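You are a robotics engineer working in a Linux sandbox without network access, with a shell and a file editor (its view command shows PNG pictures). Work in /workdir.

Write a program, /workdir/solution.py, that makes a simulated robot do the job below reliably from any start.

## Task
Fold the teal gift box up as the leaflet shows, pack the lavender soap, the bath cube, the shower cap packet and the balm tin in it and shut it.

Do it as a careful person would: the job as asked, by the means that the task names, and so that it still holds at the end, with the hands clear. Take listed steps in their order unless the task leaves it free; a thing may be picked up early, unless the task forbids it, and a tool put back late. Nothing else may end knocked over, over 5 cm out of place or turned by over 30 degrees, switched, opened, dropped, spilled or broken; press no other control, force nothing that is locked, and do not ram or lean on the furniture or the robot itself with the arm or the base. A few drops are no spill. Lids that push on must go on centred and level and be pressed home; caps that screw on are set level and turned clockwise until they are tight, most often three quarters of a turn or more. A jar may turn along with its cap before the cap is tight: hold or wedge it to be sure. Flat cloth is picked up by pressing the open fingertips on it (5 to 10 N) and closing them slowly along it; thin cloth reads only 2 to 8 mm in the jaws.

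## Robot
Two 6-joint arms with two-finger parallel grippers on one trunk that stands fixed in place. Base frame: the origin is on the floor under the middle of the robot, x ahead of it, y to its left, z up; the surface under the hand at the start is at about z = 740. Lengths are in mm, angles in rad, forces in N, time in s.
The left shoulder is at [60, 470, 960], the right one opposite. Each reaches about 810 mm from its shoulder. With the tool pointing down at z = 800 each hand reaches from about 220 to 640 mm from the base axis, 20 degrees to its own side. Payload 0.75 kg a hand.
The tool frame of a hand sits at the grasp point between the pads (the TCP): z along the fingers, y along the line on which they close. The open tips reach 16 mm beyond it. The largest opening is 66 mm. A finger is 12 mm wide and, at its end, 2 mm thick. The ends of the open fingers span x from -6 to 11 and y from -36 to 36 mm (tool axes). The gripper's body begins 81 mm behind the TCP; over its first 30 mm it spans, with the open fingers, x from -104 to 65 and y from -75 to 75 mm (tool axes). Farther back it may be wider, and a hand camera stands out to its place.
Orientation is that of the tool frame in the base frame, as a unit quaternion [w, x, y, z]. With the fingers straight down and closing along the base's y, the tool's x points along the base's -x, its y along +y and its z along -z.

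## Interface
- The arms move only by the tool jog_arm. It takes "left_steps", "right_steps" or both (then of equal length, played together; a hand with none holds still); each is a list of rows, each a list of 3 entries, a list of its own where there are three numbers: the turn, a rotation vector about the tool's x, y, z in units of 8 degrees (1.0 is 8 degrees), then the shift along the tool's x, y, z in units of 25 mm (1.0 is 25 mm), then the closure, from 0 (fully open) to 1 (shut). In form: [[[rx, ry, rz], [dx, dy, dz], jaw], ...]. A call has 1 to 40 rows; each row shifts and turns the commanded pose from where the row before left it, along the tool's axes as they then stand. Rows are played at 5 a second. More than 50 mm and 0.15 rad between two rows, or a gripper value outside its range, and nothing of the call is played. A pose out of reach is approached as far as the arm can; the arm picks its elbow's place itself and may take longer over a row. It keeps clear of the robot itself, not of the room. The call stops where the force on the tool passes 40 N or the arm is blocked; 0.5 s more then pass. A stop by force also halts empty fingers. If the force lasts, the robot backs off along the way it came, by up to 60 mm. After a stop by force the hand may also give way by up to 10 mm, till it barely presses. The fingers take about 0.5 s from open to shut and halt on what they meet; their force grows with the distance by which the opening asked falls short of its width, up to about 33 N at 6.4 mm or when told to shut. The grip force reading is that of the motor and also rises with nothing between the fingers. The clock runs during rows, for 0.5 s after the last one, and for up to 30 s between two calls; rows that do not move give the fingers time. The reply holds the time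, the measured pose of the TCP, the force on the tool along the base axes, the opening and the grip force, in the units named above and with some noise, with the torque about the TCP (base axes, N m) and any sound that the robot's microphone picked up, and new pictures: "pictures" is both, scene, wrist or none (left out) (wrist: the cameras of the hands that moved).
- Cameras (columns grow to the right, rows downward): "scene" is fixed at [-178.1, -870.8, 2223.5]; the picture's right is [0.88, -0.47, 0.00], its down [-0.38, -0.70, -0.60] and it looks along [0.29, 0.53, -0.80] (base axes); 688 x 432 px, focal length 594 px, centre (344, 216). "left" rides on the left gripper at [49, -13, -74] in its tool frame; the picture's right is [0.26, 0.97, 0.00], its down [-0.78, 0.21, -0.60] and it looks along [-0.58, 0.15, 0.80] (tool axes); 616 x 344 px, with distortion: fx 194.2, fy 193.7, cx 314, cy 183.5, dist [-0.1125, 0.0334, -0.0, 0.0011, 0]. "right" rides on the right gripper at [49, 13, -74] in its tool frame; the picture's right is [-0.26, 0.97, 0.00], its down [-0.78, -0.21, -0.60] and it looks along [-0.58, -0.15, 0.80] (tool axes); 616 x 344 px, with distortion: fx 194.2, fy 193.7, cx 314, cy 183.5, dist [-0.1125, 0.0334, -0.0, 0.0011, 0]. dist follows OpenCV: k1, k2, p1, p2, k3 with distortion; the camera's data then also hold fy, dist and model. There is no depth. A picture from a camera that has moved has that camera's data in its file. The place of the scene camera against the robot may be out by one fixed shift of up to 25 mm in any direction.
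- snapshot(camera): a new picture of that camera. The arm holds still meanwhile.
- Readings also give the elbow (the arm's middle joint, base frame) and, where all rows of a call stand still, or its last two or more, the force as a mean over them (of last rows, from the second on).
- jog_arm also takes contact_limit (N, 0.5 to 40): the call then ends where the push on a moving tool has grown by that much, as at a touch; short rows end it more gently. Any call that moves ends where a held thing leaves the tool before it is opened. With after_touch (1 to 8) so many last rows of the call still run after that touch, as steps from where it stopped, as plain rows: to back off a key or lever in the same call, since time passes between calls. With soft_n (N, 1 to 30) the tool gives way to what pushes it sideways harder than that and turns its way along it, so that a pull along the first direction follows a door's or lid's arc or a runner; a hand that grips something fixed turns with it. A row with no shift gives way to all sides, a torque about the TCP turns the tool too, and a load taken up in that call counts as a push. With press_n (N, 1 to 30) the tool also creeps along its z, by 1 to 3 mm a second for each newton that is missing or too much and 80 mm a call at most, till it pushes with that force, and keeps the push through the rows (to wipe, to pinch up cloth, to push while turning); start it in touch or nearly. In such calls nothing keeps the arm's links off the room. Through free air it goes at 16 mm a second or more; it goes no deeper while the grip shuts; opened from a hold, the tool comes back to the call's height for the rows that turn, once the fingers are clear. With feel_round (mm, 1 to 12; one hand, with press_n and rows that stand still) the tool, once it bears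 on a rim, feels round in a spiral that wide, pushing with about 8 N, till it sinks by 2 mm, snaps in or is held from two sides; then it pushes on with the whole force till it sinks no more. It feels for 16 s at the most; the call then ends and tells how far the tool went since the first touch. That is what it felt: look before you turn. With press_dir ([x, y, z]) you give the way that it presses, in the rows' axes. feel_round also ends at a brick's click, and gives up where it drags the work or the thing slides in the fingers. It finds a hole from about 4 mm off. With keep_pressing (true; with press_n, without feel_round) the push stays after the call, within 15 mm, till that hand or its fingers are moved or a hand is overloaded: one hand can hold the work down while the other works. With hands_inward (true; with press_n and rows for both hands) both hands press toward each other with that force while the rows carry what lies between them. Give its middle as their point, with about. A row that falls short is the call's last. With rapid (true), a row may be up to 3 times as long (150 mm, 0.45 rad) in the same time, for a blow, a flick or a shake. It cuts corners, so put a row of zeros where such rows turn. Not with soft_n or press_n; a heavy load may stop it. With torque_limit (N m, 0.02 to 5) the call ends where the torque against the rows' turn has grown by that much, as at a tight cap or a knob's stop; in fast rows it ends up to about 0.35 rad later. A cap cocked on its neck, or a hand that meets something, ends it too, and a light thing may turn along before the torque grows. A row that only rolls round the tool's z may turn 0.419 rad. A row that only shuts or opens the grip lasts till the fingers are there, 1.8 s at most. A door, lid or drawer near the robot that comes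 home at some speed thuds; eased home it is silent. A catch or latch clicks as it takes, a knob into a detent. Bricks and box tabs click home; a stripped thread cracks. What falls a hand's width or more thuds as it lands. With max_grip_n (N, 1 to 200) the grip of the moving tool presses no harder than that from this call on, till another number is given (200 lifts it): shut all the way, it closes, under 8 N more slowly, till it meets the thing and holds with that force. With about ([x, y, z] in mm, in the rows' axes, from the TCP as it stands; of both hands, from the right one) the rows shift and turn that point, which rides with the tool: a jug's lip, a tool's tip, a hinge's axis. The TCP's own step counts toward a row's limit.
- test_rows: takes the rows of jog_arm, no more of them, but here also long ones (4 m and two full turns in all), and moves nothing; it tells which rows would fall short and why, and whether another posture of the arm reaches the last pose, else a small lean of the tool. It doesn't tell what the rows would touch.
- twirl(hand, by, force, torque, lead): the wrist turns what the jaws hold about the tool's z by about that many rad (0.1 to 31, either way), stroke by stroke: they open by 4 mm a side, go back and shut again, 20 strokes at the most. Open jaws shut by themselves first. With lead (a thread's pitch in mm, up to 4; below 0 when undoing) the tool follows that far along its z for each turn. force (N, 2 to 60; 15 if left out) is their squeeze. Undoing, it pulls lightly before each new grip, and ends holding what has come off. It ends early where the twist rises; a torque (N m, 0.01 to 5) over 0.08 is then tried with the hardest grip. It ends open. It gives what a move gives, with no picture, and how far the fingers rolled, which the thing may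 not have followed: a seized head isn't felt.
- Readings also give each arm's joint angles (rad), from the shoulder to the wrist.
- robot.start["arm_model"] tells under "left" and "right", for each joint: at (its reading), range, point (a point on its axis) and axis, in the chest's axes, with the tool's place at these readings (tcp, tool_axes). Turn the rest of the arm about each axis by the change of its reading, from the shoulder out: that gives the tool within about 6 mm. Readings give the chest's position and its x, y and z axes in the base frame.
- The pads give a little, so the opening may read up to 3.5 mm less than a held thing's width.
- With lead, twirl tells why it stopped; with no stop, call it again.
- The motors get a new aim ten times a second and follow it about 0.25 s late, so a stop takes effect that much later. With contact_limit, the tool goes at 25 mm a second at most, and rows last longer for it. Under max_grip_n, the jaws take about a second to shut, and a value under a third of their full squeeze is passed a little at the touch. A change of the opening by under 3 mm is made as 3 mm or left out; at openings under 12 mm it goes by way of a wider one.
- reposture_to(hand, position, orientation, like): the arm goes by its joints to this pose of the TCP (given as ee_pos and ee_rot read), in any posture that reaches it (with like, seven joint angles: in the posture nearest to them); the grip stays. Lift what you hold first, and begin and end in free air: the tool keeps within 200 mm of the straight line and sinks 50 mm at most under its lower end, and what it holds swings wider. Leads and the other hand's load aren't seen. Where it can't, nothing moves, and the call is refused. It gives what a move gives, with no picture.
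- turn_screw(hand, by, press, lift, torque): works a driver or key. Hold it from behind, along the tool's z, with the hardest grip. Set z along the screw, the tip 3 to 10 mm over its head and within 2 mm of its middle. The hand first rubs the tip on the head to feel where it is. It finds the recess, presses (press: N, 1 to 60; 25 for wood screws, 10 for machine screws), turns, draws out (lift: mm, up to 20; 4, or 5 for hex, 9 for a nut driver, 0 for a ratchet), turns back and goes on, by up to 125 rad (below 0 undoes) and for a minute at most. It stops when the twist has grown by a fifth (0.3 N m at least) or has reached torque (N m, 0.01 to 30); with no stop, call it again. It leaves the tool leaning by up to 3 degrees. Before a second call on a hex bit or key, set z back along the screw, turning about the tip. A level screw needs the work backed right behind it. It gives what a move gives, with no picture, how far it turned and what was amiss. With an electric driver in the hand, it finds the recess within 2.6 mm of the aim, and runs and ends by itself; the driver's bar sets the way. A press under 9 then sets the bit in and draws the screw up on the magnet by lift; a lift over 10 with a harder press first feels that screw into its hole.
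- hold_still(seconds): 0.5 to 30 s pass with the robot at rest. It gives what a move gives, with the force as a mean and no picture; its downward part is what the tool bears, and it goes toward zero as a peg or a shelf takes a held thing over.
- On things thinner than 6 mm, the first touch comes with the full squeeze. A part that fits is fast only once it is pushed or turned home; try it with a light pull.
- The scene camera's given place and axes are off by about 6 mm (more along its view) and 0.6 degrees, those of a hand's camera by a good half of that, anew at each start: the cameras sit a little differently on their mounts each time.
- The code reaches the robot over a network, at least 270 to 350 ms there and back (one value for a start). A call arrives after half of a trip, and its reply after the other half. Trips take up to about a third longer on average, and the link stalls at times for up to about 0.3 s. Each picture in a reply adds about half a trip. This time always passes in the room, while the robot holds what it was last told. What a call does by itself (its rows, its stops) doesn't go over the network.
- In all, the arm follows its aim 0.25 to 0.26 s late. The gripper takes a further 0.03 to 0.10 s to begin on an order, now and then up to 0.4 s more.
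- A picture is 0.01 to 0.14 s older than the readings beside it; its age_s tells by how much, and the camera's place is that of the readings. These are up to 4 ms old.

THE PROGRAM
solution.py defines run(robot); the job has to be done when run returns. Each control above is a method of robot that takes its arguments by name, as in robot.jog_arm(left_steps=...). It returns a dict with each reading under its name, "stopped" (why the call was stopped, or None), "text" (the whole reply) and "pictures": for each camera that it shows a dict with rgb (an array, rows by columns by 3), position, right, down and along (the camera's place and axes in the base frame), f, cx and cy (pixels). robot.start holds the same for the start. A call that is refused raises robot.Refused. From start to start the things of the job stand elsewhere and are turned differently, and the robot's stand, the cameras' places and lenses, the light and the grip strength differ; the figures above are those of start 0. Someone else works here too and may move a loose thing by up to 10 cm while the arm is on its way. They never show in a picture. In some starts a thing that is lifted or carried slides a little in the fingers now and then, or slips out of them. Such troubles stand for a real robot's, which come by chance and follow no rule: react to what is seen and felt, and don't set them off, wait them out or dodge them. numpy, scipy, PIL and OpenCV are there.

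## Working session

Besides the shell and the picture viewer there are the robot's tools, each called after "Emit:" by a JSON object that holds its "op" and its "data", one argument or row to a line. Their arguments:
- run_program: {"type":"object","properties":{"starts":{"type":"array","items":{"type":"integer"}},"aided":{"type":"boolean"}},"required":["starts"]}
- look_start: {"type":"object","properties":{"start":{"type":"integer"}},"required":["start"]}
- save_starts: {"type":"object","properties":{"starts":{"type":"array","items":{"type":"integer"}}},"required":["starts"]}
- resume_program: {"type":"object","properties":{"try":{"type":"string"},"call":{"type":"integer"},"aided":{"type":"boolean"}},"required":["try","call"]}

Start 0 reads:
t: 0.0
left_ee_pos: [379.2, 176.2, 984.9]
left_ee_rot: [-0.004, 0.0, 1.0, 0.004]
left_ft_force: [0.3, 0.4, -0.6]
left_moment: [0.04, -0.01, 0.01]
left_width: 66.1
left_gripper_force: 0.0
left_joint angles: [0.744, 0.279, 0.0, 1.45, 0.0, 1.424, 0.742]
left_elbow: [163.1, 375.0, 1232.0]
right_ee_pos: [336.4, -111.7, 1002.8]
right_ee_rot: [-0.004, 0.0, 1.0, -0.005]
right_ft_force: [0.4, 0.1, -0.7]
right_moment: [-0.01, 0.02, 0.02]
right_width: 66.1
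right_gripper_force: 0.0
right_joint angles: [0.915, 0.339, 0.0, 1.302, 0.0, 1.513, 0.913]
right_elbow: [155.0, -347.0, 1223.1]
chest position: [0.0, 0.0, 960.1]
chest axes: [[1.0, 0.0, 0.0], [0.0, 1.0, 0.0], [0.0, 0.0, 1.0]]
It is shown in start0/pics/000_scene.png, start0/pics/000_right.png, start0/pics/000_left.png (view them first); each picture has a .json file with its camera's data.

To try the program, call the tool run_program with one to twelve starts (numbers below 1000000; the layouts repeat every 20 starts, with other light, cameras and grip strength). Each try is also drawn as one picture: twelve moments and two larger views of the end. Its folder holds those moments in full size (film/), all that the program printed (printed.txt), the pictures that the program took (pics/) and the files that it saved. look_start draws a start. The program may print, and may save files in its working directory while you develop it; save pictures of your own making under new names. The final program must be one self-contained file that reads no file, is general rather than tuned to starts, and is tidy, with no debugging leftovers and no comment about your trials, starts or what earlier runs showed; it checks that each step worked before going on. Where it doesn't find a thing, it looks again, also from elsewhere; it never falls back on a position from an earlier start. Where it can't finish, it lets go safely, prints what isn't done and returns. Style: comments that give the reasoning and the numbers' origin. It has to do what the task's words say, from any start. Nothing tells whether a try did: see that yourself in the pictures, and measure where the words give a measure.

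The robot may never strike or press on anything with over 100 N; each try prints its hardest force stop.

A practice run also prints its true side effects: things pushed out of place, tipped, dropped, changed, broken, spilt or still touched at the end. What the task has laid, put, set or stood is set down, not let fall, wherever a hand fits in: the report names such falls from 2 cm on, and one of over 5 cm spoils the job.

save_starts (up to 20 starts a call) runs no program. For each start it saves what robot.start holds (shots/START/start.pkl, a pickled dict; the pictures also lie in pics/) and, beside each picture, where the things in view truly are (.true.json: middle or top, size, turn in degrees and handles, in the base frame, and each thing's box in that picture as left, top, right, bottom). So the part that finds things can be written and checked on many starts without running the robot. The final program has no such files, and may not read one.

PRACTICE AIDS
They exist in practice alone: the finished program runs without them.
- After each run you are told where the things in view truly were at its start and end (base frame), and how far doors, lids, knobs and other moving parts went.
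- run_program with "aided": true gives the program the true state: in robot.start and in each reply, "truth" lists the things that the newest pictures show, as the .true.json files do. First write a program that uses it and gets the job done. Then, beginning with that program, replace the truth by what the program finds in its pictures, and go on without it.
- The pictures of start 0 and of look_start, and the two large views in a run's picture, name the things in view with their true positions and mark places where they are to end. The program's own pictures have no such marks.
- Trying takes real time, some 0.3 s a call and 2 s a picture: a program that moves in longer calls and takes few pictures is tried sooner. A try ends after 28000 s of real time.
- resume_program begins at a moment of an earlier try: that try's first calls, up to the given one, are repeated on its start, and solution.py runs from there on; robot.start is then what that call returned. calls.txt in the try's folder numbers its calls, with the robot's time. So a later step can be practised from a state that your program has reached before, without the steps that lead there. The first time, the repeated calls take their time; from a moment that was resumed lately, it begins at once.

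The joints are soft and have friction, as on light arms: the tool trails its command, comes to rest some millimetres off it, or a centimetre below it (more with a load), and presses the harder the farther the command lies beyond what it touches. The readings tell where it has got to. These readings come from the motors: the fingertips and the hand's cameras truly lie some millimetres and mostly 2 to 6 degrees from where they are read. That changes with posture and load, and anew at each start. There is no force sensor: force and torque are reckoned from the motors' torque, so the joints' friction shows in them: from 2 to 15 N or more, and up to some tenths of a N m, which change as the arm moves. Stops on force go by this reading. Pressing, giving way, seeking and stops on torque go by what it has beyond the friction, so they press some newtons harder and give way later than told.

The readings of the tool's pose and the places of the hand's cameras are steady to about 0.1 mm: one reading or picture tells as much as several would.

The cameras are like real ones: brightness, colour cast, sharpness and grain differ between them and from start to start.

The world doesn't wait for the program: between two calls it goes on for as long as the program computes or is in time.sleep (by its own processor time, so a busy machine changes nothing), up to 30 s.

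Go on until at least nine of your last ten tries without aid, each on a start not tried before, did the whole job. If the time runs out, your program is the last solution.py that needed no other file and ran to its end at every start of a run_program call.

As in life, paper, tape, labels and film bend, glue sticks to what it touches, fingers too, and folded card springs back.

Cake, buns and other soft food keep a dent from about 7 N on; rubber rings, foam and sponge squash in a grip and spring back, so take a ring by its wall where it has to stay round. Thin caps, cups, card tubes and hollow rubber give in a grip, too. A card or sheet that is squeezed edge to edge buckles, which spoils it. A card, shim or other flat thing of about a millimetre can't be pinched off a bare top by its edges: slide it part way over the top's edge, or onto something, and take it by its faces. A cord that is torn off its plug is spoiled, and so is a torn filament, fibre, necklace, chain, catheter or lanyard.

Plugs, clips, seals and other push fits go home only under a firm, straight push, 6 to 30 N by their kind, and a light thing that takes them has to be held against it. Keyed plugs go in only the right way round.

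```bash
cd /workdir; ls -laR . | head -60; nproc; free -g; python3 -c "import cv2, numpy, scipy; print(cv2.__version__, numpy.__version__, scipy.__version__)"
```

```text
.:
total 16
drwxr-xr-x  4 agent agent 4096 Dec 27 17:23 .
drwxr-xr-x 22 root  root  4096 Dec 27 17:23 ..
drwxr-xr-x  2 agent agent 4096 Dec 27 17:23 pics
drwxr-xr-x  3 agent agent 4096 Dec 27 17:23 start0

./pics:
total 8
drwxr-xr-x 2 agent agent 4096 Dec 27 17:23 .
drwxr-xr-x 4 agent agent 4096 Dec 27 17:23 ..

./start0:
total 12
drwxr-xr-x 3 agent agent 4096 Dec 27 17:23 .
drwxr-xr-x 4 agent agent 4096 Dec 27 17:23 ..
drwxr-xr-x 2 agent agent 4096 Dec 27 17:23 pics

./start0/pics:
total 1056
drwxr-xr-x 2 agent agent   4096 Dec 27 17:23 .
drwxr-xr-x 3 agent agent   4096 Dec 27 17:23 ..
-rw-r--r-- 1 agent agent    272 Jan  1  1970 000_left.json
-rw-r--r-- 1 agent agent 278247 Jan  1  1970 000_left.png
-rw-r--r-- 1 agent agent    274 Jan  1  1970 000_right.json
-rw-r--r-- 1 agent agent 301730 Jan  1  1970 000_right.png
-rw-r--r-- 1 agent agent    196 Jan  1  1970 000_scene.json
-rw-r--r-- 1 agent agent 479012 Jan  1  1970 000_scene.png
2
               total        used        free      shared  buff/cache   available
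Mem:               3           0           3           0           0           3
Swap:              0           0           0
4.12.0 2.3.5 1.16.1
```

View /workdir/start0/pics/000_scene.png

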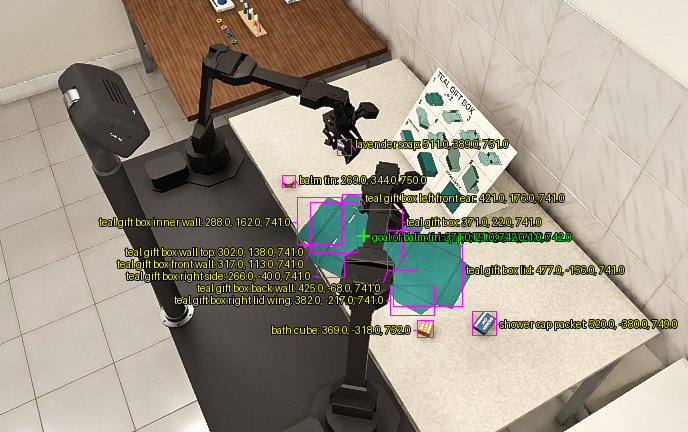

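View /workdir/start0/pics/000_left.png

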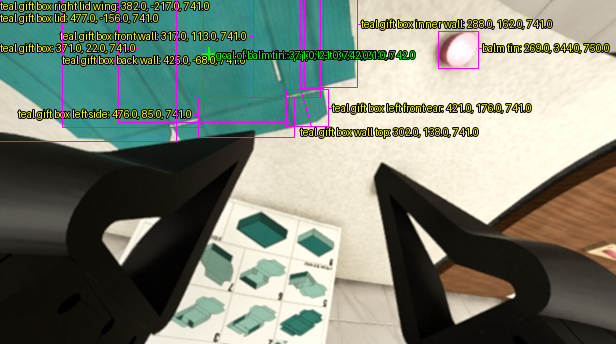

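View /workdir/start0/pics/000_right.png

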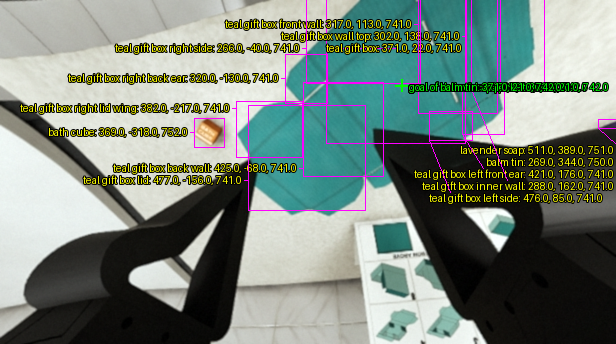

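Emit:
{"op": "save_starts", "data": {
  "starts": [0,1,2,3,4,5,6,7,8,9,10,11,12,13,14,15,16,17,18,19]
}}

```text
shots/0: start.pkl, pics/000_scene.true.json, pics/000_right.true.json, pics/000_left.true.json
shots/1: start.pkl, pics/000_scene.true.json, pics/000_right.true.json, pics/000_left.true.json
shots/2: start.pkl, pics/000_scene.true.json, pics/000_right.true.json, pics/000_left.true.json
shots/3: start.pkl, pics/000_scene.true.json, pics/000_right.true.json, pics/000_left.true.json
shots/4: start.pkl, pics/000_scene.true.json, pics/000_right.true.json, pics/000_left.true.json
shots/5: start.pkl, pics/000_scene.true.json, pics/000_right.true.json, pics/000_left.true.json
shots/6: start.pkl, pics/000_scene.true.json, pics/000_right.true.json, pics/000_left.true.json
shots/7: start.pkl, pics/000_scene.true.json, pics/000_right.true.json, pics/000_left.true.json
shots/8: start.pkl, pics/000_scene.true.json, pics/000_right.true.json, pics/000_left.true.json
shots/9: start.pkl, pics/000_scene.true.json, pics/000_right.true.json, pics/000_left.true.json
shots/10: start.pkl, pics/000_scene.true.json, pics/000_right.true.json, pics/000_left.true.json
shots/11: start.pkl, pics/000_scene.true.json, pics/000_right.true.json, pics/000_left.true.json
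shots/12: start.pkl, pics/000_scene.true.json, pics/000_right.true.json, pics/000_left.true.json
shots/13: start.pkl, pics/000_scene.true.json, pics/000_right.true.json, pics/000_left.true.json
shots/14: start.pkl, pics/000_scene.true.json, pics/000_right.true.json, pics/000_left.true.json
shots/15: start.pkl, pics/000_scene.true.json, pics/000_right.true.json, pics/000_left.true.json
shots/16: start.pkl, pics/000_scene.true.json, pics/000_right.true.json, pics/000_left.true.json
shots/17: start.pkl, pics/000_scene.true.json, pics/000_right.true.json, pics/000_left.true.json
shots/18: start.pkl, pics/000_scene.true.json, pics/000_right.true.json, pics/000_left.true.json
shots/19: start.pkl, pics/000_scene.true.json, pics/000_right.true.json, pics/000_left.true.json
```

```bash
cd /workdir; cat start0/pics/*.json; ls -R shots | head -40
```

```text
{"position": [331.5, 161.7, 1059.5], "right": [-0.2554, 0.9668, 0.0102], "down": [0.7806, 0.1999, 0.5923], "along": [0.5706, 0.1592, -0.8056], "f": 194.2, "cx": 314.0, "cy": 183.5, "fy": 193.7, "dist": [-0.1125, 0.0334, -0.0, 0.0011, 0], "model": "radial", "age_s": 0.091}{"position": [287.4, -97.7, 1077.4], "right": [0.2551, 0.9668, -0.0114], "down": [0.7798, -0.1988, 0.5936], "along": [0.5717, -0.1603, -0.8047], "f": 194.2, "cx": 314.0, "cy": 183.5, "fy": 193.7, "dist": [-0.1125, 0.0334, -0.0, 0.0011, 0], "model": "radial", "age_s": 0.103}{"position": [-178.1, -870.8, 2223.5], "right": [0.8811, -0.4729, 0.0], "down": [-0.3766, -0.7017, -0.6049], "along": [0.286, 0.533, -0.7963], "f": 593.5, "cx": 344.0, "cy": 216.0, "age_s": 0.109}shots:
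0
1
10
11
12
13
14
15
16
17
18
19
2
3
4
5
6
7
8
9

shots/0:
pics
start.pkl

shots/0/pics:
000_left.json
000_left.png
000_left.true.json
000_right.json
000_right.png
000_right.true.json
000_scene.json
000_scene.png
000_scene.true.json

shots/1:
pics
start.pkl
```

```bash
cd /workdir; cat shots/0/pics/000_scene.true.json; echo; python3 -c "
import pickle
s=pickle.load(open('shots/0/start.pkl','rb'))
for k,v in s.items():
    if k=='pictures':
        for c,p in v.items():
            print(c,{a:(b.shape if a=='rgb' else b) for a,b in p.items()})
    else: print(k,repr(v))
"
```

```text
{"time_s": 0.0, "things": [{"name": "teal gift box", "centre": [371.0, 22.0, 741.0], "size": [192.0, 159.0, 2.0], "yaw": -149.0, "tilt": 0, "foot_top_z": [740.0, 742.0], "box": [325, 209, 402, 261]}, {"name": "lavender soap", "centre": [511.0, 389.0, 751.0], "size": [62.0, 42.0, 22.0], "yaw": -59.0, "tilt": 0, "foot_top_z": [740.0, 762.0], "box": [337, 139, 351, 155]}, {"name": "teal gift box inside", "top": [371.0, 21.0, 742.0], "size": [166.0, 126.0], "yaw": -149.0}, {"name": "bath cube", "centre": [369.0, -318.0, 752.0], "size": [34.0, 34.0, 24.0], "yaw": 39.0, "tilt": 0, "foot_top_z": [740.0, 764.0], "box": [417, 320, 433, 337]}, {"name": "shower cap packet", "centre": [520.0, -380.0, 749.0], "size": [58.0, 40.0, 18.0], "yaw": -158.0, "tilt": 0, "foot_top_z": [740.0, 758.0], "box": [472, 311, 496, 335]}, {"name": "balm tin", "centre": [269.0, 344.0, 750.0], "size": [40.0, 40.0, 20.0], "yaw": 25.0, "tilt": 0, "foot_top_z": [740.0, 760.0], "box": [282, 175, 295, 187]}, {"name": "teal gift box left front ear", "centre": [421.0, 176.0, 741.0], "handles": [[400.0, 190.0, 741.0]], "moves": "turns", "axis": [0.86, 0.51, 0.0], "pivot": [437.0, 151.0, 741.0], "now": -0.0, "shut_open": [90.0, 0.0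], "box": [342, 194, 361, 209]}, {"name": "teal gift box wall top", "centre": [302.0, 138.0, 741.0], "moves": "turns", "axis": [0.86, 0.51, 0.0], "pivot": [303.0, 136.0, 741.0], "now": -0.0, "shut_open": [90.0, 0.0], "box": [310, 202, 342, 245]}, {"name": "teal gift box front wall", "centre": [317.0, 113.0, 741.0], "moves": "turns", "axis": [0.86, 0.51, 0.0], "pivot": [330.0, 91.0, 741.0], "now": -0.0, "shut_open": [90.0, 0.0], "box": [310, 202, 357, 252]}, {"name": "teal gift box inner wall", "centre": [288.0, 162.0, 741.0], "handles": [[279.0, 177.0, 741.0]], "moves": "turns", "axis": [0.86, 0.51, 0.0], "pivot": [301.0, 140.0, 741.0], "now": -0.0, "shut_open": [90.0, 0.0], "box": [297, 197, 341, 244]}, {"name": "teal gift box right back ear", "centre": [320.0, -130.0, 741.0], "handles": [[334.0, -146.0, 741.0]], "moves": "turns", "axis": [-0.86, -0.51, 0.0], "pivot": [305.0, -107.0, 741.0], "now": 0.0, "shut_open": [90.0, 0.0]}, {"name": "teal gift box left side", "centre": [476.0, 85.0, 741.0], "moves": "turns", "axis": [0.51, -0.86, 0.0], "pivot": [453.0, 71.0, 741.0], "now": 0.0, "shut_open": [90.0, 0.0]}, {"name": "teal gift box back wall", "centre": [425.0, -68.0, 741.0], "moves": "turns", "axis": [-0.86, -0.51, 0.0], "pivot": [411.0, -46.0, 741.0], "now": -0.0, "shut_open": [90.0, 0.0], "box": [387, 230, 417, 270]}, {"name": "teal gift box right side", "centre": [266.0, -40.0, 741.0], "moves": "turns", "axis": [-0.51, 0.86, 0.0], "pivot": [288.0, -27.0, 741.0], "now": 0.0, "shut_open": [90.0, 0.0], "box": [317, 253, 344, 277]}, {"name": "teal gift box right lid wing", "centre": [382.0, -217.0, 741.0], "handles": [[374.0, -236.0, 741.0]], "moves": "turns", "axis": [-0.51, 0.86, 0.0], "pivot": [397.0, -204.0, 741.0], "now": 0.0, "shut_open": [90.0, 0.0], "box": [390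, 285, 434, 315]}, {"name": "teal gift box lid", "centre": [477.0, -156.0, 741.0], "moves": "turns", "axis": [-0.86, -0.51, 0.0], "pivot": [438.0, -91.0, 741.0], "now": 0.0, "shut_open": [90.0, 0.0], "box": [393, 238, 462, 306]}]}
stopped None
text 't: 0.0\nleft_ee_pos: [379.2, 176.2, 984.9]\nleft_ee_rot: [-0.004, 0.0, 1.0, 0.004]\nleft_ft_force: [0.3, 0.4, -0.6]\nleft_moment: [0.04, -0.01, 0.01]\nleft_width: 66.1\nleft_gripper_force: 0.0\nleft_joint angles: [0.744, 0.279, 0.0, 1.45, 0.0, 1.424, 0.742]\nleft_elbow: [163.1, 375.0, 1232.0]\nright_ee_pos: [336.4, -111.7, 1002.8]\nright_ee_rot: [-0.004, 0.0, 1.0, -0.005]\nright_ft_force: [0.4, 0.1, -0.7]\nright_moment: [-0.01, 0.02, 0.02]\nright_width: 66.1\nright_gripper_force: 0.0\nright_joint angles: [0.915, 0.339, 0.0, 1.302, 0.0, 1.513, 0.913]\nright_elbow: [155.0, -347.0, 1223.1]\nchest position: [0.0, 0.0, 960.1]\nchest axes: [[1.0, 0.0, 0.0], [0.0, 1.0, 0.0], [0.0, 0.0, 1.0]]'
t 0.0
left_ee_pos [379.2, 176.2, 984.9]
left_ee_rot [-0.004, 0.0, 1.0, 0.004]
left_ft_force [0.3, 0.4, -0.6]
left_moment [0.04, -0.01, 0.01]
left_width 66.1
left_gripper_force 0.0
left_joint angles [0.744, 0.279, 0.0, 1.45, 0.0, 1.424, 0.742]
left_elbow [163.1, 375.0, 1232.0]
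right_ee_pos [336.4, -111.7, 1002.8]
right_ee_rot [-0.004, 0.0, 1.0, -0.005]
right_ft_force [0.4, 0.1, -0.7]
right_moment [-0.01, 0.02, 0.02]
right_width 66.1
right_gripper_force 0.0
right_joint angles [0.915, 0.339, 0.0, 1.302, 0.0, 1.513, 0.913]
right_elbow [155.0, -347.0, 1223.1]
chest position [0.0, 0.0, 960.1]
chest axes [[1.0, 0.0, 0.0], [0.0, 1.0, 0.0], [0.0, 0.0, 1.0]]
scene {'position': array([-178.1, -870.8, 2223.5]), 'right': array([ 0.8811, -0.4729,  0.    ]), 'down': array([-0.3766, -0.7017, -0.6049]), 'along': array([ 0.286 ,  0.533 , -0.7963]), 'f': 593.5, 'cx': 344.0, 'cy': 216.0, 'age_s': 0.109, 'rgb': (432, 688, 3)}
right {'position': array([ 287.4,  -97.7, 1077.4]), 'right': array([ 0.2551,  0.9668, -0.0114]), 'down': array([ 0.7798, -0.1988,  0.5936]), 'along': array([ 0.5717, -0.1603, -0.8047]), 'f': 194.2, 'cx': 314.0, 'cy': 183.5, 'fy': 193.7, 'dist': array([-0.1125,  0.0334, -0.    ,  0.0011,  0.    ]), 'model': 'radial', 'age_s': 0.103, 'rgb': (344, 616, 3)}
left {'position': array([ 331.5,  161.7, 1059.5]), 'right': array([-0.2554,  0.9668,  0.0102]), 'down': array([0.7806, 0.1999, 0.5923]), 'along': array([ 0.5706,  0.1592, -0.8056]), 'f': 194.2, 'cx': 314.0, 'cy': 183.5, 'fy': 193.7, 'dist': array([-0.1125,  0.0334, -0.    ,  0.0011,  0.    ]), 'model': 'radial', 'age_s': 0.091, 'rgb': (344, 616, 3)}
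arm_model {'left': {'at': [0.74386, 0.27908, 0.0, 1.45019, -0.00017, 1.42454, 0.74264], 'range': [[-3.05433, 3.05433], [-1.81514, 1.22173], [0.0, 0.0], [0.03491, 3.10669], [-3.05433, 3.05433], [-1.8326, 2.19911], [-3.05433, 3.05433]], 'point': [[60.0, 470.0, -48.1], [60.0, 470.0, 0.0], [60.0, 470.0, 0.0], [162.9, 375.3, 272.0], [308.2, 241.5, 240.5], [380.9, 174.7, 224.7], [380.0, 175.5, 119.9]], 'axis': [[0.0, 0.0, -1.0], [0.6772, 0.7358, 0.0], [0.0, 0.0, 0.0], [0.6772, 0.7358, 0.0], [-0.7266, 0.6687, 0.1577], [0.6772, 0.7358, 0.0002], [0.0087, -0.0084, 0.9999]], 'slides': [False, False, False, False, False, False, False], 'tcp': [379.2, 176.3, 24.9], 'tool_axes': [[-1.0, 0.0006, 0.0079], [0.0006, 1.0, 0.0084], [-0.0079, 0.0084, -0.9999]]}, 'right': {'at': [0.9142, 0.33772, 0.0, 1.30254, -0.00017, 1.51337, 0.91263], 'range': [[-3.05433, 3.05433], [-1.81514, 1.22173], [0.0, 0.0], [0.03491, 3.10669], [-3.05433, 3.05433], [-1.8326, 2.19911], [-3.05433, 3.05433]], 'point': [[60.0, -470.0, -48.0], [60.0, -470.0, 0.0], [60.0, -470.0, 0.0], [155.0, -346.8, 263.3], [276.8, -188.7, 249.4], [337.7, -109.7, 242.5], [336.9, -110.7, 137.7]], 'axis': [[0.0, 0.0, 1.0], [-0.7921, 0.6104, 0.0], [0.0, 0.0, 0.0], [-0.7921, 0.6104, 0.0], [0.609, 0.7901, -0.0695], [-0.7921, 0.6104, -0.0002], [-0.0073, -0.0098, -0.9999]], 'slides': [False, False, False, False, False, False, False], 'tcp': [336.3, -111.7, 42.7], 'tool_axes': [[-1.0, -0.0007, 0.0065], [-0.0007, 1.0, -0.0098], [-0.0065, -0.0098, -0.9999]]}}
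```

```bash
cd /workdir; mkdir -p tmp; python3 -c "
import cv2, numpy as np
for j in range(2):
  ims=[cv2.imread(f'shots/{i}/pics/000_scene.png') for i in range(j*10,j*10+10)]
  ims=[cv2.putText(im.copy(),str(j*10+i),(5,25),0,1,(0,0,255),2) for i,im in enumerate(ims)]
  ims+= [ims[0]*0]*2
  m=np.vstack([np.hstack(ims[r*3:r*3+3]) for r in range(4)])
  cv2.imwrite(f'tmp/m{j}.png',m)
"
```

```text
(no output)
```

View /workdir/tmp/m0.png

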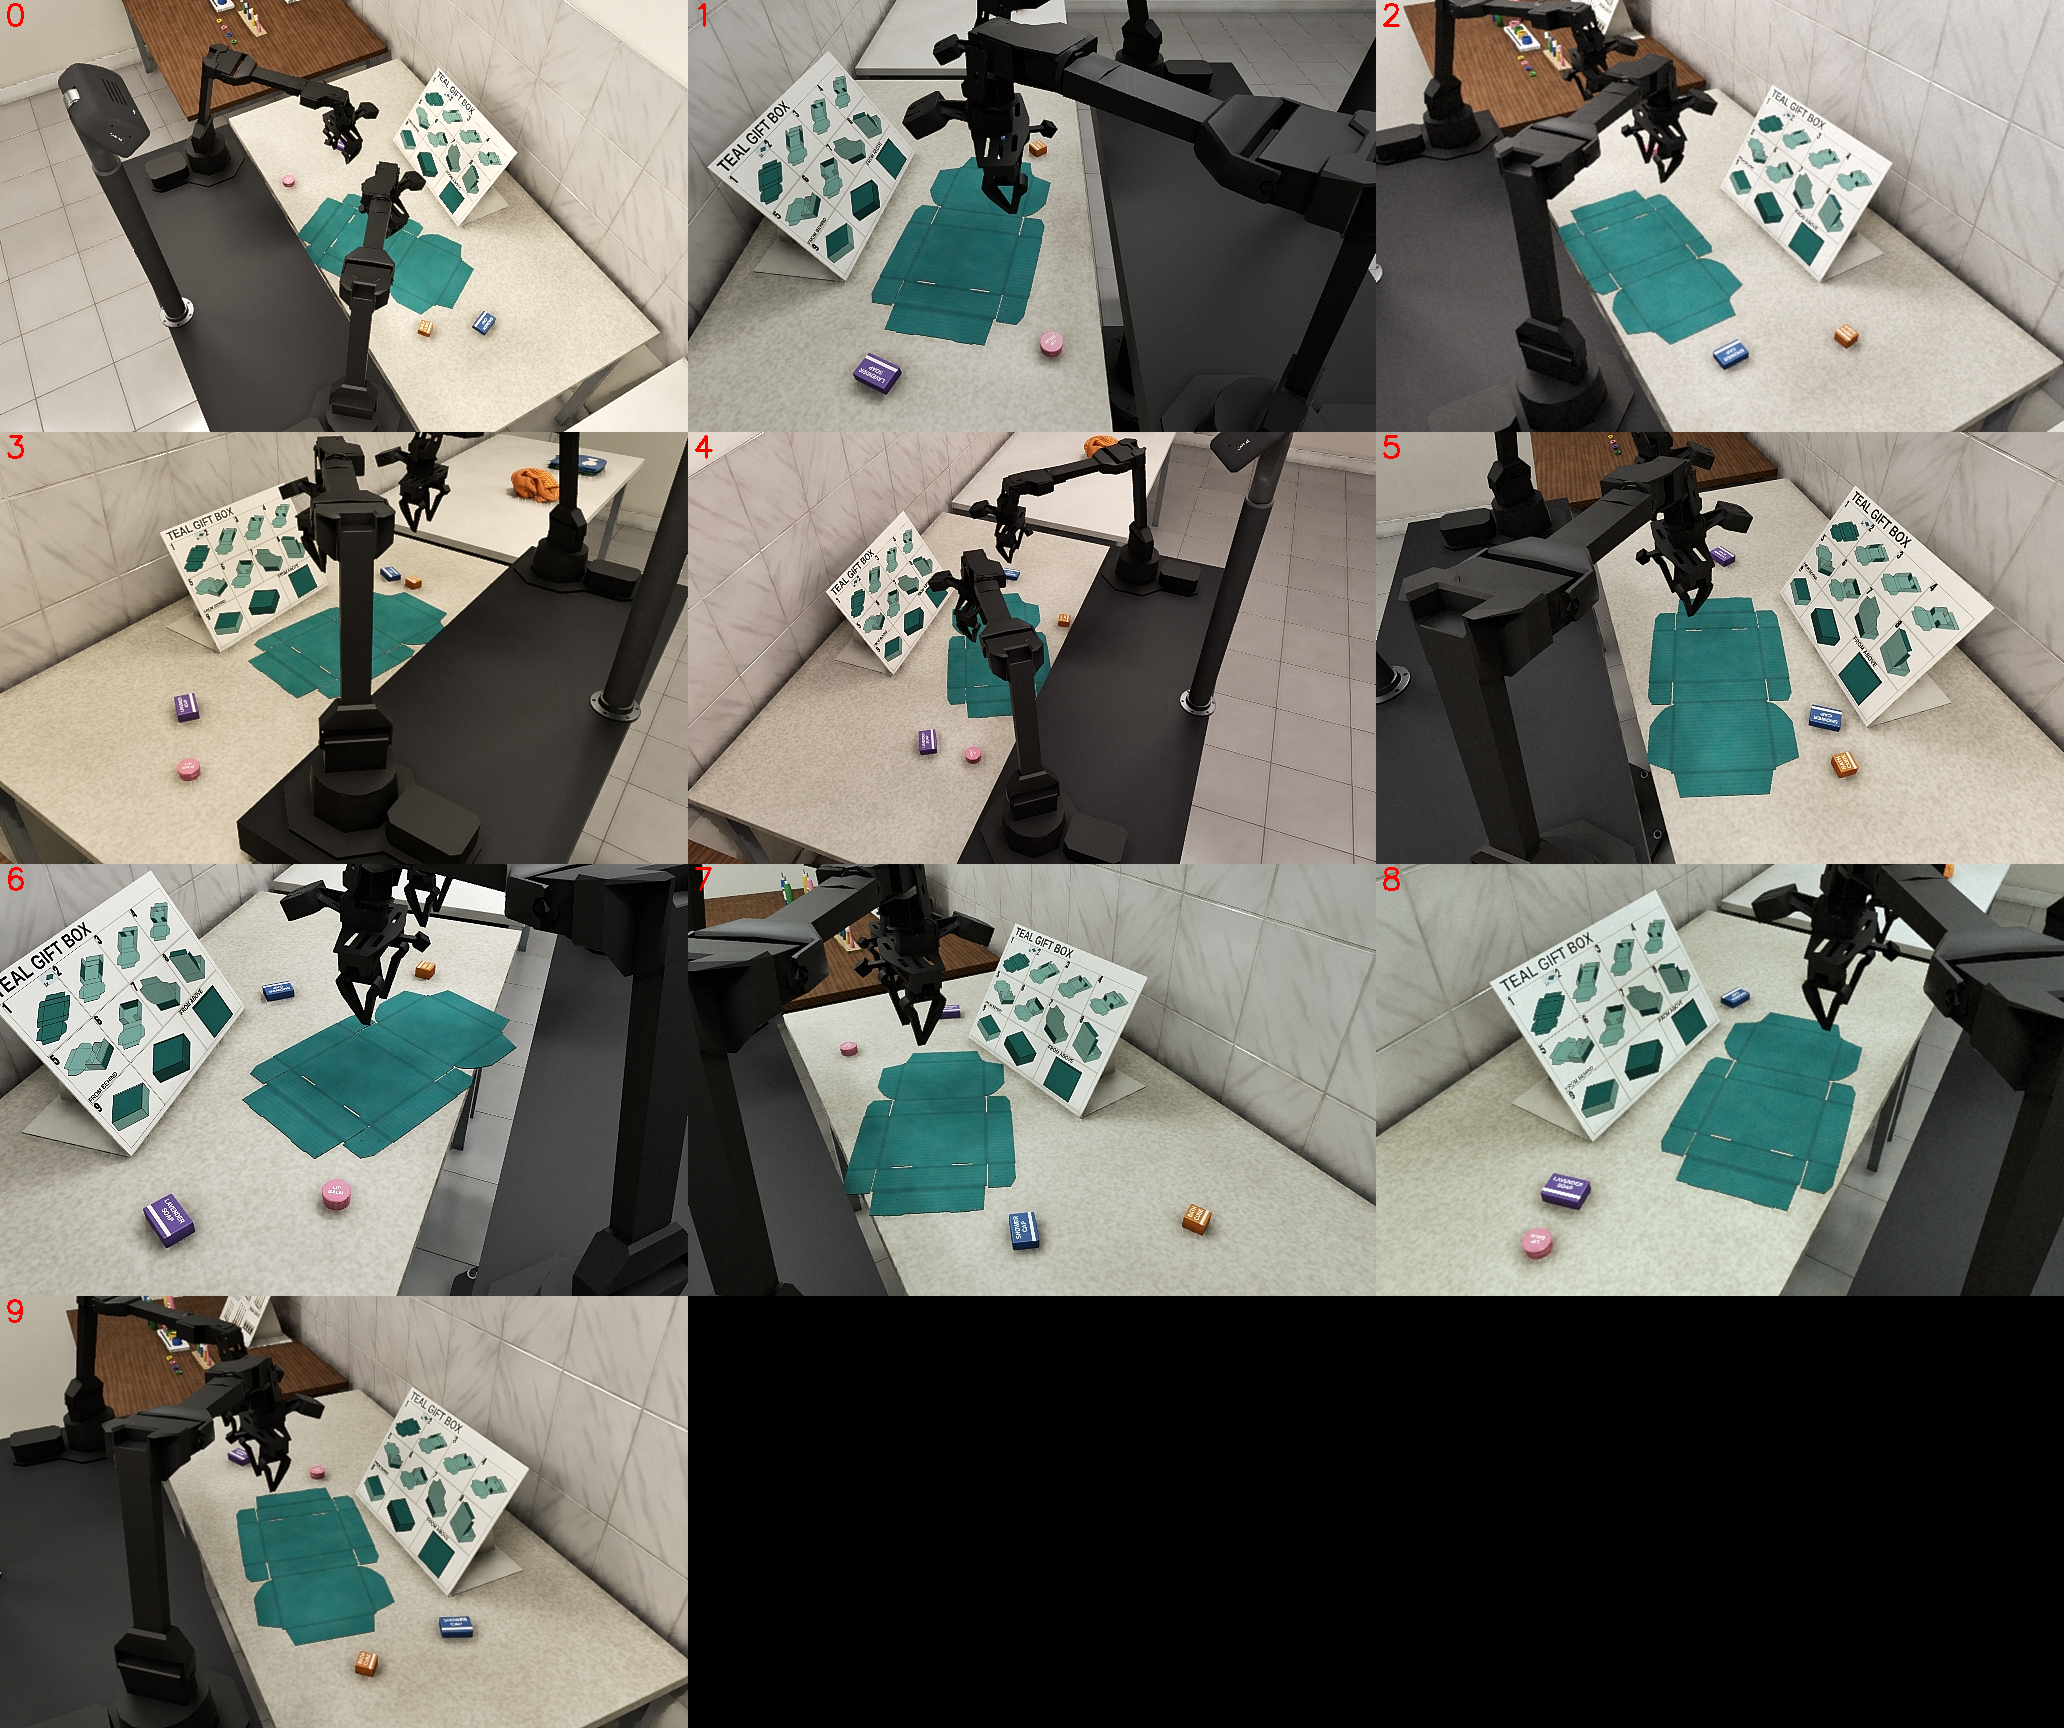

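```bash
cd /workdir; python3 -c "
import json,pickle
for i in range(20):
    th={}
    for c in ['scene','left','right']:
        for t in json.load(open(f'shots/{i}/pics/000_{c}.true.json'))['things']:
            th[t['name']]=t
    s=pickle.load(open(f'shots/{i}/start.pkl','rb'))
    print(i, 'chest',s['chest position'], 'L',s['left_ee_pos'],'R',s['right_ee_pos'],'cam',s['scene']['position'])
    for n,t in th.items():
        if 'size' in t: print('    ',n,t.get('centre',t.get('top')),t['size'],t['yaw'])
"
```

```text
Traceback (most recent call last):
  File "<string>", line 9, in <module>
    print(i, 'chest',s['chest position'], 'L',s['left_ee_pos'],'R',s['right_ee_pos'],'cam',s['scene']['position'])
                                                                                           ~^^^^^^^^^
KeyError: 'scene'
```

```bash
cd /workdir; python3 -c "
import json,pickle
for i in range(20):
    th={}
    for c in ['scene','left','right']:
        for t in json.load(open(f'shots/{i}/pics/000_{c}.true.json'))['things']:
            th[t['name']]=t
    s=pickle.load(open(f'shots/{i}/start.pkl','rb'))
    print(i, 'chest',s['chest position'], 'L',s['left_ee_pos'],'R',s['right_ee_pos'],'cam',s.get('scene',s.get('pictures',{}).get('scene'))['position'], s['arm_model']['left']['point'][1])
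    for n,t in th.items():
        if 'size' in t and 'inside' not in n: print('    ',n,t.get('centre',t.get('top')),t['size'],t['yaw'])
print(s.keys())
"
```

```text
0 chest [0.0, 0.0, 960.1] L [379.2, 176.2, 984.9] R [336.4, -111.7, 1002.8] cam [-178.1 -870.8 2223.5] [60.0, 470.0, 0.0]
     teal gift box [371.0, 22.0, 741.0] [192.0, 159.0, 2.0] -149.0
     lavender soap [511.0, 389.0, 751.0] [62.0, 42.0, 22.0] -59.0
     bath cube [369.0, -318.0, 752.0] [34.0, 34.0, 24.0] 39.0
     shower cap packet [520.0, -380.0, 749.0] [58.0, 40.0, 18.0] -158.0
     balm tin [269.0, 344.0, 750.0] [40.0, 40.0, 20.0] 25.0
1 chest [0.1, 0.2, 959.8] L [362.1, 209.8, 1048.7] R [396.9, -131.6, 974.2] cam [ 320.6  688.  1463.7] [60.0, 470.0, 0.0]
     teal gift box [472.0, 66.0, 741.0] [192.0, 159.0, 2.0] 170.0
     lavender soap [581.0, 322.0, 751.0] [62.0, 42.0, 22.0] -24.0
     bath cube [322.0, -291.0, 752.0] [34.0, 34.0, 24.0] 125.0
     shower cap packet [403.0, -358.0, 749.0] [58.0, 40.0, 18.0] -79.0
     balm tin [300.0, 267.0, 750.0] [40.0, 40.0, 20.0] 38.0
2 chest [0.0, -0.1, 959.9] L [337.0, 109.1, 1037.3] R [357.6, -217.3, 1044.0] cam [  -11.8 -1077.7  1666.4] [60.0, 470.0, 0.0]
     teal gift box [352.0, -44.0, 741.0] [192.0, 159.0, 2.0] -178.0
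     lavender soap [286.0, 356.0, 751.0] [62.0, 42.0, 22.0] -52.0
     bath cube [596.0, -532.0, 752.0] [34.0, 34.0, 24.0] -82.0
     shower cap packet [376.0, -458.0, 749.0] [58.0, 40.0, 18.0] -177.0
     balm tin [555.0, 300.0, 750.0] [40.0, 40.0, 20.0] 118.0
3 chest [0.0, 0.1, 960.1] L [313.8, 164.5, 1051.6] R [273.8, -95.1, 1056.7] cam [-275.9  987.5 1549.7] [60.0, 470.0, 0.0]
     teal gift box [407.0, 37.0, 741.0] [192.0, 159.0, 2.0] 168.0
     lavender soap [514.0, 405.0, 751.0] [62.0, 42.0, 22.0] -35.0
     bath cube [409.0, -344.0, 752.0] [34.0, 34.0, 24.0] 161.0
     shower cap packet [492.0, -357.0, 749.0] [58.0, 40.0, 18.0] 148.0
     balm tin [382.0, 521.0, 750.0] [40.0, 40.0, 20.0] -134.0
4 chest [-0.0, 0.0, 960.1] L [334.1, 116.7, 1012.9] R [367.8, -199.6, 1022.8] cam [-146.2 1066.  1987.2] [60.0, 470.0, 0.0]
     teal gift box [348.0, -30.0, 741.0] [192.0, 159.0, 2.0] -155.0
     lavender soap [408.0, 293.0, 751.0] [62.0, 42.0, 22.0] -60.0
     bath cube [229.0, -271.0, 752.0] [34.0, 34.0, 24.0] -79.0
     shower cap packet [476.0, -436.0, 749.0] [58.0, 40.0, 18.0] 6.0
     balm tin [285.0, 288.0, 750.0] [40.0, 40.0, 20.0] 125.0
5 chest [-0.3, 0.1, 960.3] L [341.5, 94.4, 1004.8] R [328.3, -131.8, 996.9] cam [ 206.1 -660.8 1452.3] [60.0, 470.0, 0.0]
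     teal gift box [414.0, -45.0, 741.0] [192.0, 159.0, 2.0] 163.0
     lavender soap [543.0, 287.0, 751.0] [62.0, 42.0, 22.0] 112.0
     bath cube [533.0, -380.0, 752.0] [34.0, 34.0, 24.0] 87.0
     shower cap packet [551.0, -280.0, 749.0] [58.0, 40.0, 18.0] 145.0
     balm tin [423.0, 384.0, 750.0] [40.0, 40.0, 20.0] -105.0
6 chest [0.1, -0.1, 960.0] L [376.8, 181.7, 989.7] R [390.1, -149.6, 972.3] cam [ 186.6  780.8 1396. ] [60.0, 470.0, 0.0]
     teal gift box [438.0, 40.0, 741.0] [192.0, 159.0, 2.0] 154.0
     lavender soap [570.0, 424.0, 751.0] [62.0, 42.0, 22.0] 150.0
     bath cube [426.0, -335.0, 752.0] [34.0, 34.0, 24.0] 83.0
     shower cap packet [689.0, -149.0, 749.0] [58.0, 40.0, 18.0] 41.0
     balm tin [380.0, 306.0, 750.0] [40.0, 40.0, 20.0] -169.0
7 chest [0.0, 0.1, 960.0] L [393.3, 211.6, 967.9] R [313.6, -165.4, 1059.7] cam [ 120.9 -806.  1407.9] [60.0, 470.0, 0.0]
     teal gift box [369.0, -27.0, 741.0] [192.0, 159.0, 2.0] -26.0
     lavender soap [599.0, 450.0, 751.0] [62.0, 42.0, 22.0] -21.0
     bath cube [643.0, -429.0, 752.0] [34.0, 34.0, 24.0] 26.0
     shower cap packet [400.0, -311.0, 749.0] [58.0, 40.0, 18.0] 67.0
     balm tin [314.0, 382.0, 750.0] [40.0, 40.0, 20.0] -141.0
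8 chest [0.0, 0.2, 960.1] L [315.6, 161.7, 1048.6] R [332.8, -120.2, 1044.4] cam [ 135.6  760.3 1448.8] [60.0, 470.0, 0.0]
     teal gift box [432.0, 86.0, 741.0] [192.0, 159.0, 2.0] -169.0
     lavender soap [612.0, 397.0, 751.0] [62.0, 42.0, 22.0] -166.0
     bath cube [534.0, -394.0, 752.0] [34.0, 34.0, 24.0] -143.0
     shower cap packet [660.0, -223.0, 749.0] [58.0, 40.0, 18.0] 76.0
     balm tin [584.0, 486.0, 750.0] [40.0, 40.0, 20.0] 17.0
9 chest [0.0, -0.2, 960.0] L [336.1, 110.8, 979.0] R [321.0, -149.4, 1010.6] cam [   56.2 -1036.2  1573.8] [60.0, 470.0, 0.0]
     teal gift box [443.0, -15.0, 741.0] [192.0, 159.0, 2.0] 168.0
     lavender soap [413.0, 381.0, 751.0] [62.0, 42.0, 22.0] -66.0
     bath cube [396.0, -425.0, 752.0] [34.0, 34.0, 24.0] 48.0
     shower cap packet [590.0, -416.0, 749.0] [58.0, 40.0, 18.0] -23.0
     balm tin [573.0, 213.0, 750.0] [40.0, 40.0, 20.0] -42.0
10 chest [-0.1, -0.0, 959.9] L [332.1, 123.1, 1023.6] R [322.0, -146.2, 1058.4] cam [ 245.9  667.1 1496.2] [60.0, 470.0, 0.0]
     teal gift box [396.0, 4.0, 741.0] [192.0, 159.0, 2.0] 151.0
     lavender soap [509.0, 259.0, 751.0] [62.0, 42.0, 22.0] -6.0
     bath cube [337.0, -371.0, 752.0] [34.0, 34.0, 24.0] -155.0
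     shower cap packet [407.0, -378.0, 749.0] [58.0, 40.0, 18.0] -5.0
     balm tin [316.0, 335.0, 750.0] [40.0, 40.0, 20.0] 165.0
11 chest [-0.1, -0.1, 959.9] L [428.5, 276.3, 1030.0] R [275.0, -92.0, 1058.2] cam [ 198.1 -646.5 1416.1] [60.0, 470.0, 0.0]
     teal gift box [445.0, 64.0, 741.0] [192.0, 159.0, 2.0] -178.0
     lavender soap [521.0, 374.0, 751.0] [62.0, 42.0, 22.0] 173.0
     bath cube [625.0, -328.0, 752.0] [34.0, 34.0, 24.0] 15.0
     shower cap packet [288.0, -282.0, 749.0] [58.0, 40.0, 18.0] -9.0
     balm tin [421.0, 403.0, 750.0] [40.0, 40.0, 20.0] 82.0
12 chest [-0.0, -0.1, 959.9] L [397.7, 128.7, 967.0] R [320.4, -150.5, 1023.8] cam [   15.5 -1017.5  1491.8] [60.0, 470.0, 0.0]
     teal gift box [460.0, -18.0, 741.0] [192.0, 159.0, 2.0] -173.0
     lavender soap [474.0, 337.0, 751.0] [62.0, 42.0, 22.0] -93.0
     bath cube [647.0, -354.0, 752.0] [34.0, 34.0, 24.0] -13.0
     shower cap packet [572.0, -274.0, 751.0] [58.0, 40.0, 18.0] -90.0
     balm tin [388.0, 340.0, 750.0] [40.0, 40.0, 20.0] 11.0
13 chest [-0.0, 0.1, 960.0] L [341.1, 94.7, 986.3] R [375.6, -183.4, 1019.0] cam [  -3.8 -915.6 1684.8] [60.0, 470.0, 0.0]
     teal gift box [472.0, 1.0, 741.0] [192.0, 159.0, 2.0] 175.0
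     lavender soap [483.0, 269.0, 751.0] [62.0, 42.0, 22.0] -26.0
     bath cube [317.0, -373.0, 752.0] [34.0, 34.0, 24.0] 131.0
     shower cap packet [415.0, -399.0, 749.0] [58.0, 40.0, 18.0] -119.0
     balm tin [401.0, 378.0, 750.0] [40.0, 40.0, 20.0] 128.0
14 chest [0.1, -0.0, 960.0] L [389.4, 226.0, 1040.0] R [322.8, -146.3, 1004.3] cam [ 228.4 -774.3 1441.8] [60.0, 470.0, 0.0]
     teal gift box [472.0, 101.0, 741.0] [192.0, 159.0, 2.0] -174.0
     lavender soap [277.0, 398.0, 751.0] [62.0, 42.0, 22.0] 60.0
     bath cube [358.0, -366.0, 752.0] [34.0, 34.0, 24.0] 155.0
     shower cap packet [419.0, -474.0, 749.0] [58.0, 40.0, 18.0] 88.0
     balm tin [309.0, 320.0, 750.0] [40.0, 40.0, 20.0] -10.0
15 chest [-0.0, 0.1, 960.0] L [324.6, 141.4, 1057.3] R [384.0, -228.2, 1016.1] cam [ 169.4 -772.5 1370.9] [60.0, 470.0, 0.0]
     teal gift box [403.0, -57.0, 741.0] [192.0, 159.0, 2.0] -173.0
     lavender soap [367.0, 276.0, 751.0] [62.0, 42.0, 22.0] -95.0
     bath cube [627.0, -447.0, 752.0] [34.0, 34.0, 24.0] -82.0
     shower cap packet [630.0, -360.0, 749.0] [58.0, 40.0, 18.0] -128.0
     balm tin [493.0, 416.0, 750.0] [40.0, 40.0, 20.0] -75.0
16 chest [-0.0, 0.0, 959.9] L [362.7, 209.4, 1051.2] R [281.8, -66.0, 1034.0] cam [  -59.4 -1279.1  1834.9] [60.0, 470.0, 0.0]
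     teal gift box [420.0, 95.0, 741.0] [192.0, 159.0, 2.0] -171.0
     lavender soap [409.0, 341.0, 751.0] [62.0, 42.0, 22.0] 100.0
     bath cube [577.0, -355.0, 752.0] [34.0, 34.0, 24.0] -165.0
     shower cap packet [564.0, -269.0, 749.0] [58.0, 40.0, 18.0] -177.0
     balm tin [333.0, 477.0, 750.0] [40.0, 40.0, 20.0] 45.0
17 chest [0.1, -0.2, 959.9] L [323.9, 144.3, 1057.4] R [386.8, -158.6, 973.9] cam [ 192.4  751.5 1395. ] [60.0, 470.0, 0.0]
     teal gift box [367.0, 58.0, 741.0] [192.0, 159.0, 2.0] -173.0
     lavender soap [527.0, 268.0, 751.0] [62.0, 42.0, 22.0] 53.0
     bath cube [558.0, -384.0, 752.0] [34.0, 34.0, 24.0] 83.0
     shower cap packet [335.0, -392.0, 749.0] [58.0, 40.0, 18.0] -64.0
     balm tin [270.0, 332.0, 750.0] [40.0, 40.0, 20.0] -112.0
18 chest [0.1, -0.1, 959.9] L [322.1, 147.6, 1016.9] R [341.5, -93.1, 993.3] cam [ 433.8  714.  1586.9] [60.0, 470.0, 0.0]
     teal gift box [455.0, 2.0, 741.0] [192.0, 159.0, 2.0] 177.0
     lavender soap [558.0, 401.0, 751.0] [62.0, 42.0, 22.0] -14.0
     bath cube [646.0, -309.0, 752.0] [34.0, 34.0, 24.0] 108.0
     shower cap packet [640.0, -206.0, 749.0] [58.0, 40.0, 18.0] -177.0
     balm tin [434.0, 432.0, 750.0] [40.0, 40.0, 20.0] 116.0
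19 chest [-0.0, -0.0, 960.2] L [368.8, 197.3, 1006.2] R [371.3, -193.0, 998.4] cam [ 273.5  823.2 1375.3] [60.0, 470.0, 0.0]
     teal gift box [440.0, 63.0, 741.0] [192.0, 159.0, 2.0] -177.0
     lavender soap [318.0, 325.0, 751.0] [62.0, 42.0, 22.0] -116.0
     bath cube [569.0, -326.0, 752.0] [34.0, 34.0, 24.0] -103.0
     shower cap packet [528.0, -432.0, 749.0] [58.0, 40.0, 18.0] -101.0
     balm tin [582.0, 297.0, 750.0] [40.0, 40.0, 20.0] -24.0
dict_keys(['stopped', 'text', 't', 'left_ee_pos', 'left_ee_rot', 'left_ft_force', 'left_moment', 'left_width', 'left_gripper_force', 'left_joint angles', 'left_elbow', 'right_ee_pos', 'right_ee_rot', 'right_ft_force', 'right_moment', 'right_width', 'right_gripper_force', 'right_joint angles', 'right_elbow', 'chest position', 'chest axes', 'pictures', 'arm_model'])
```

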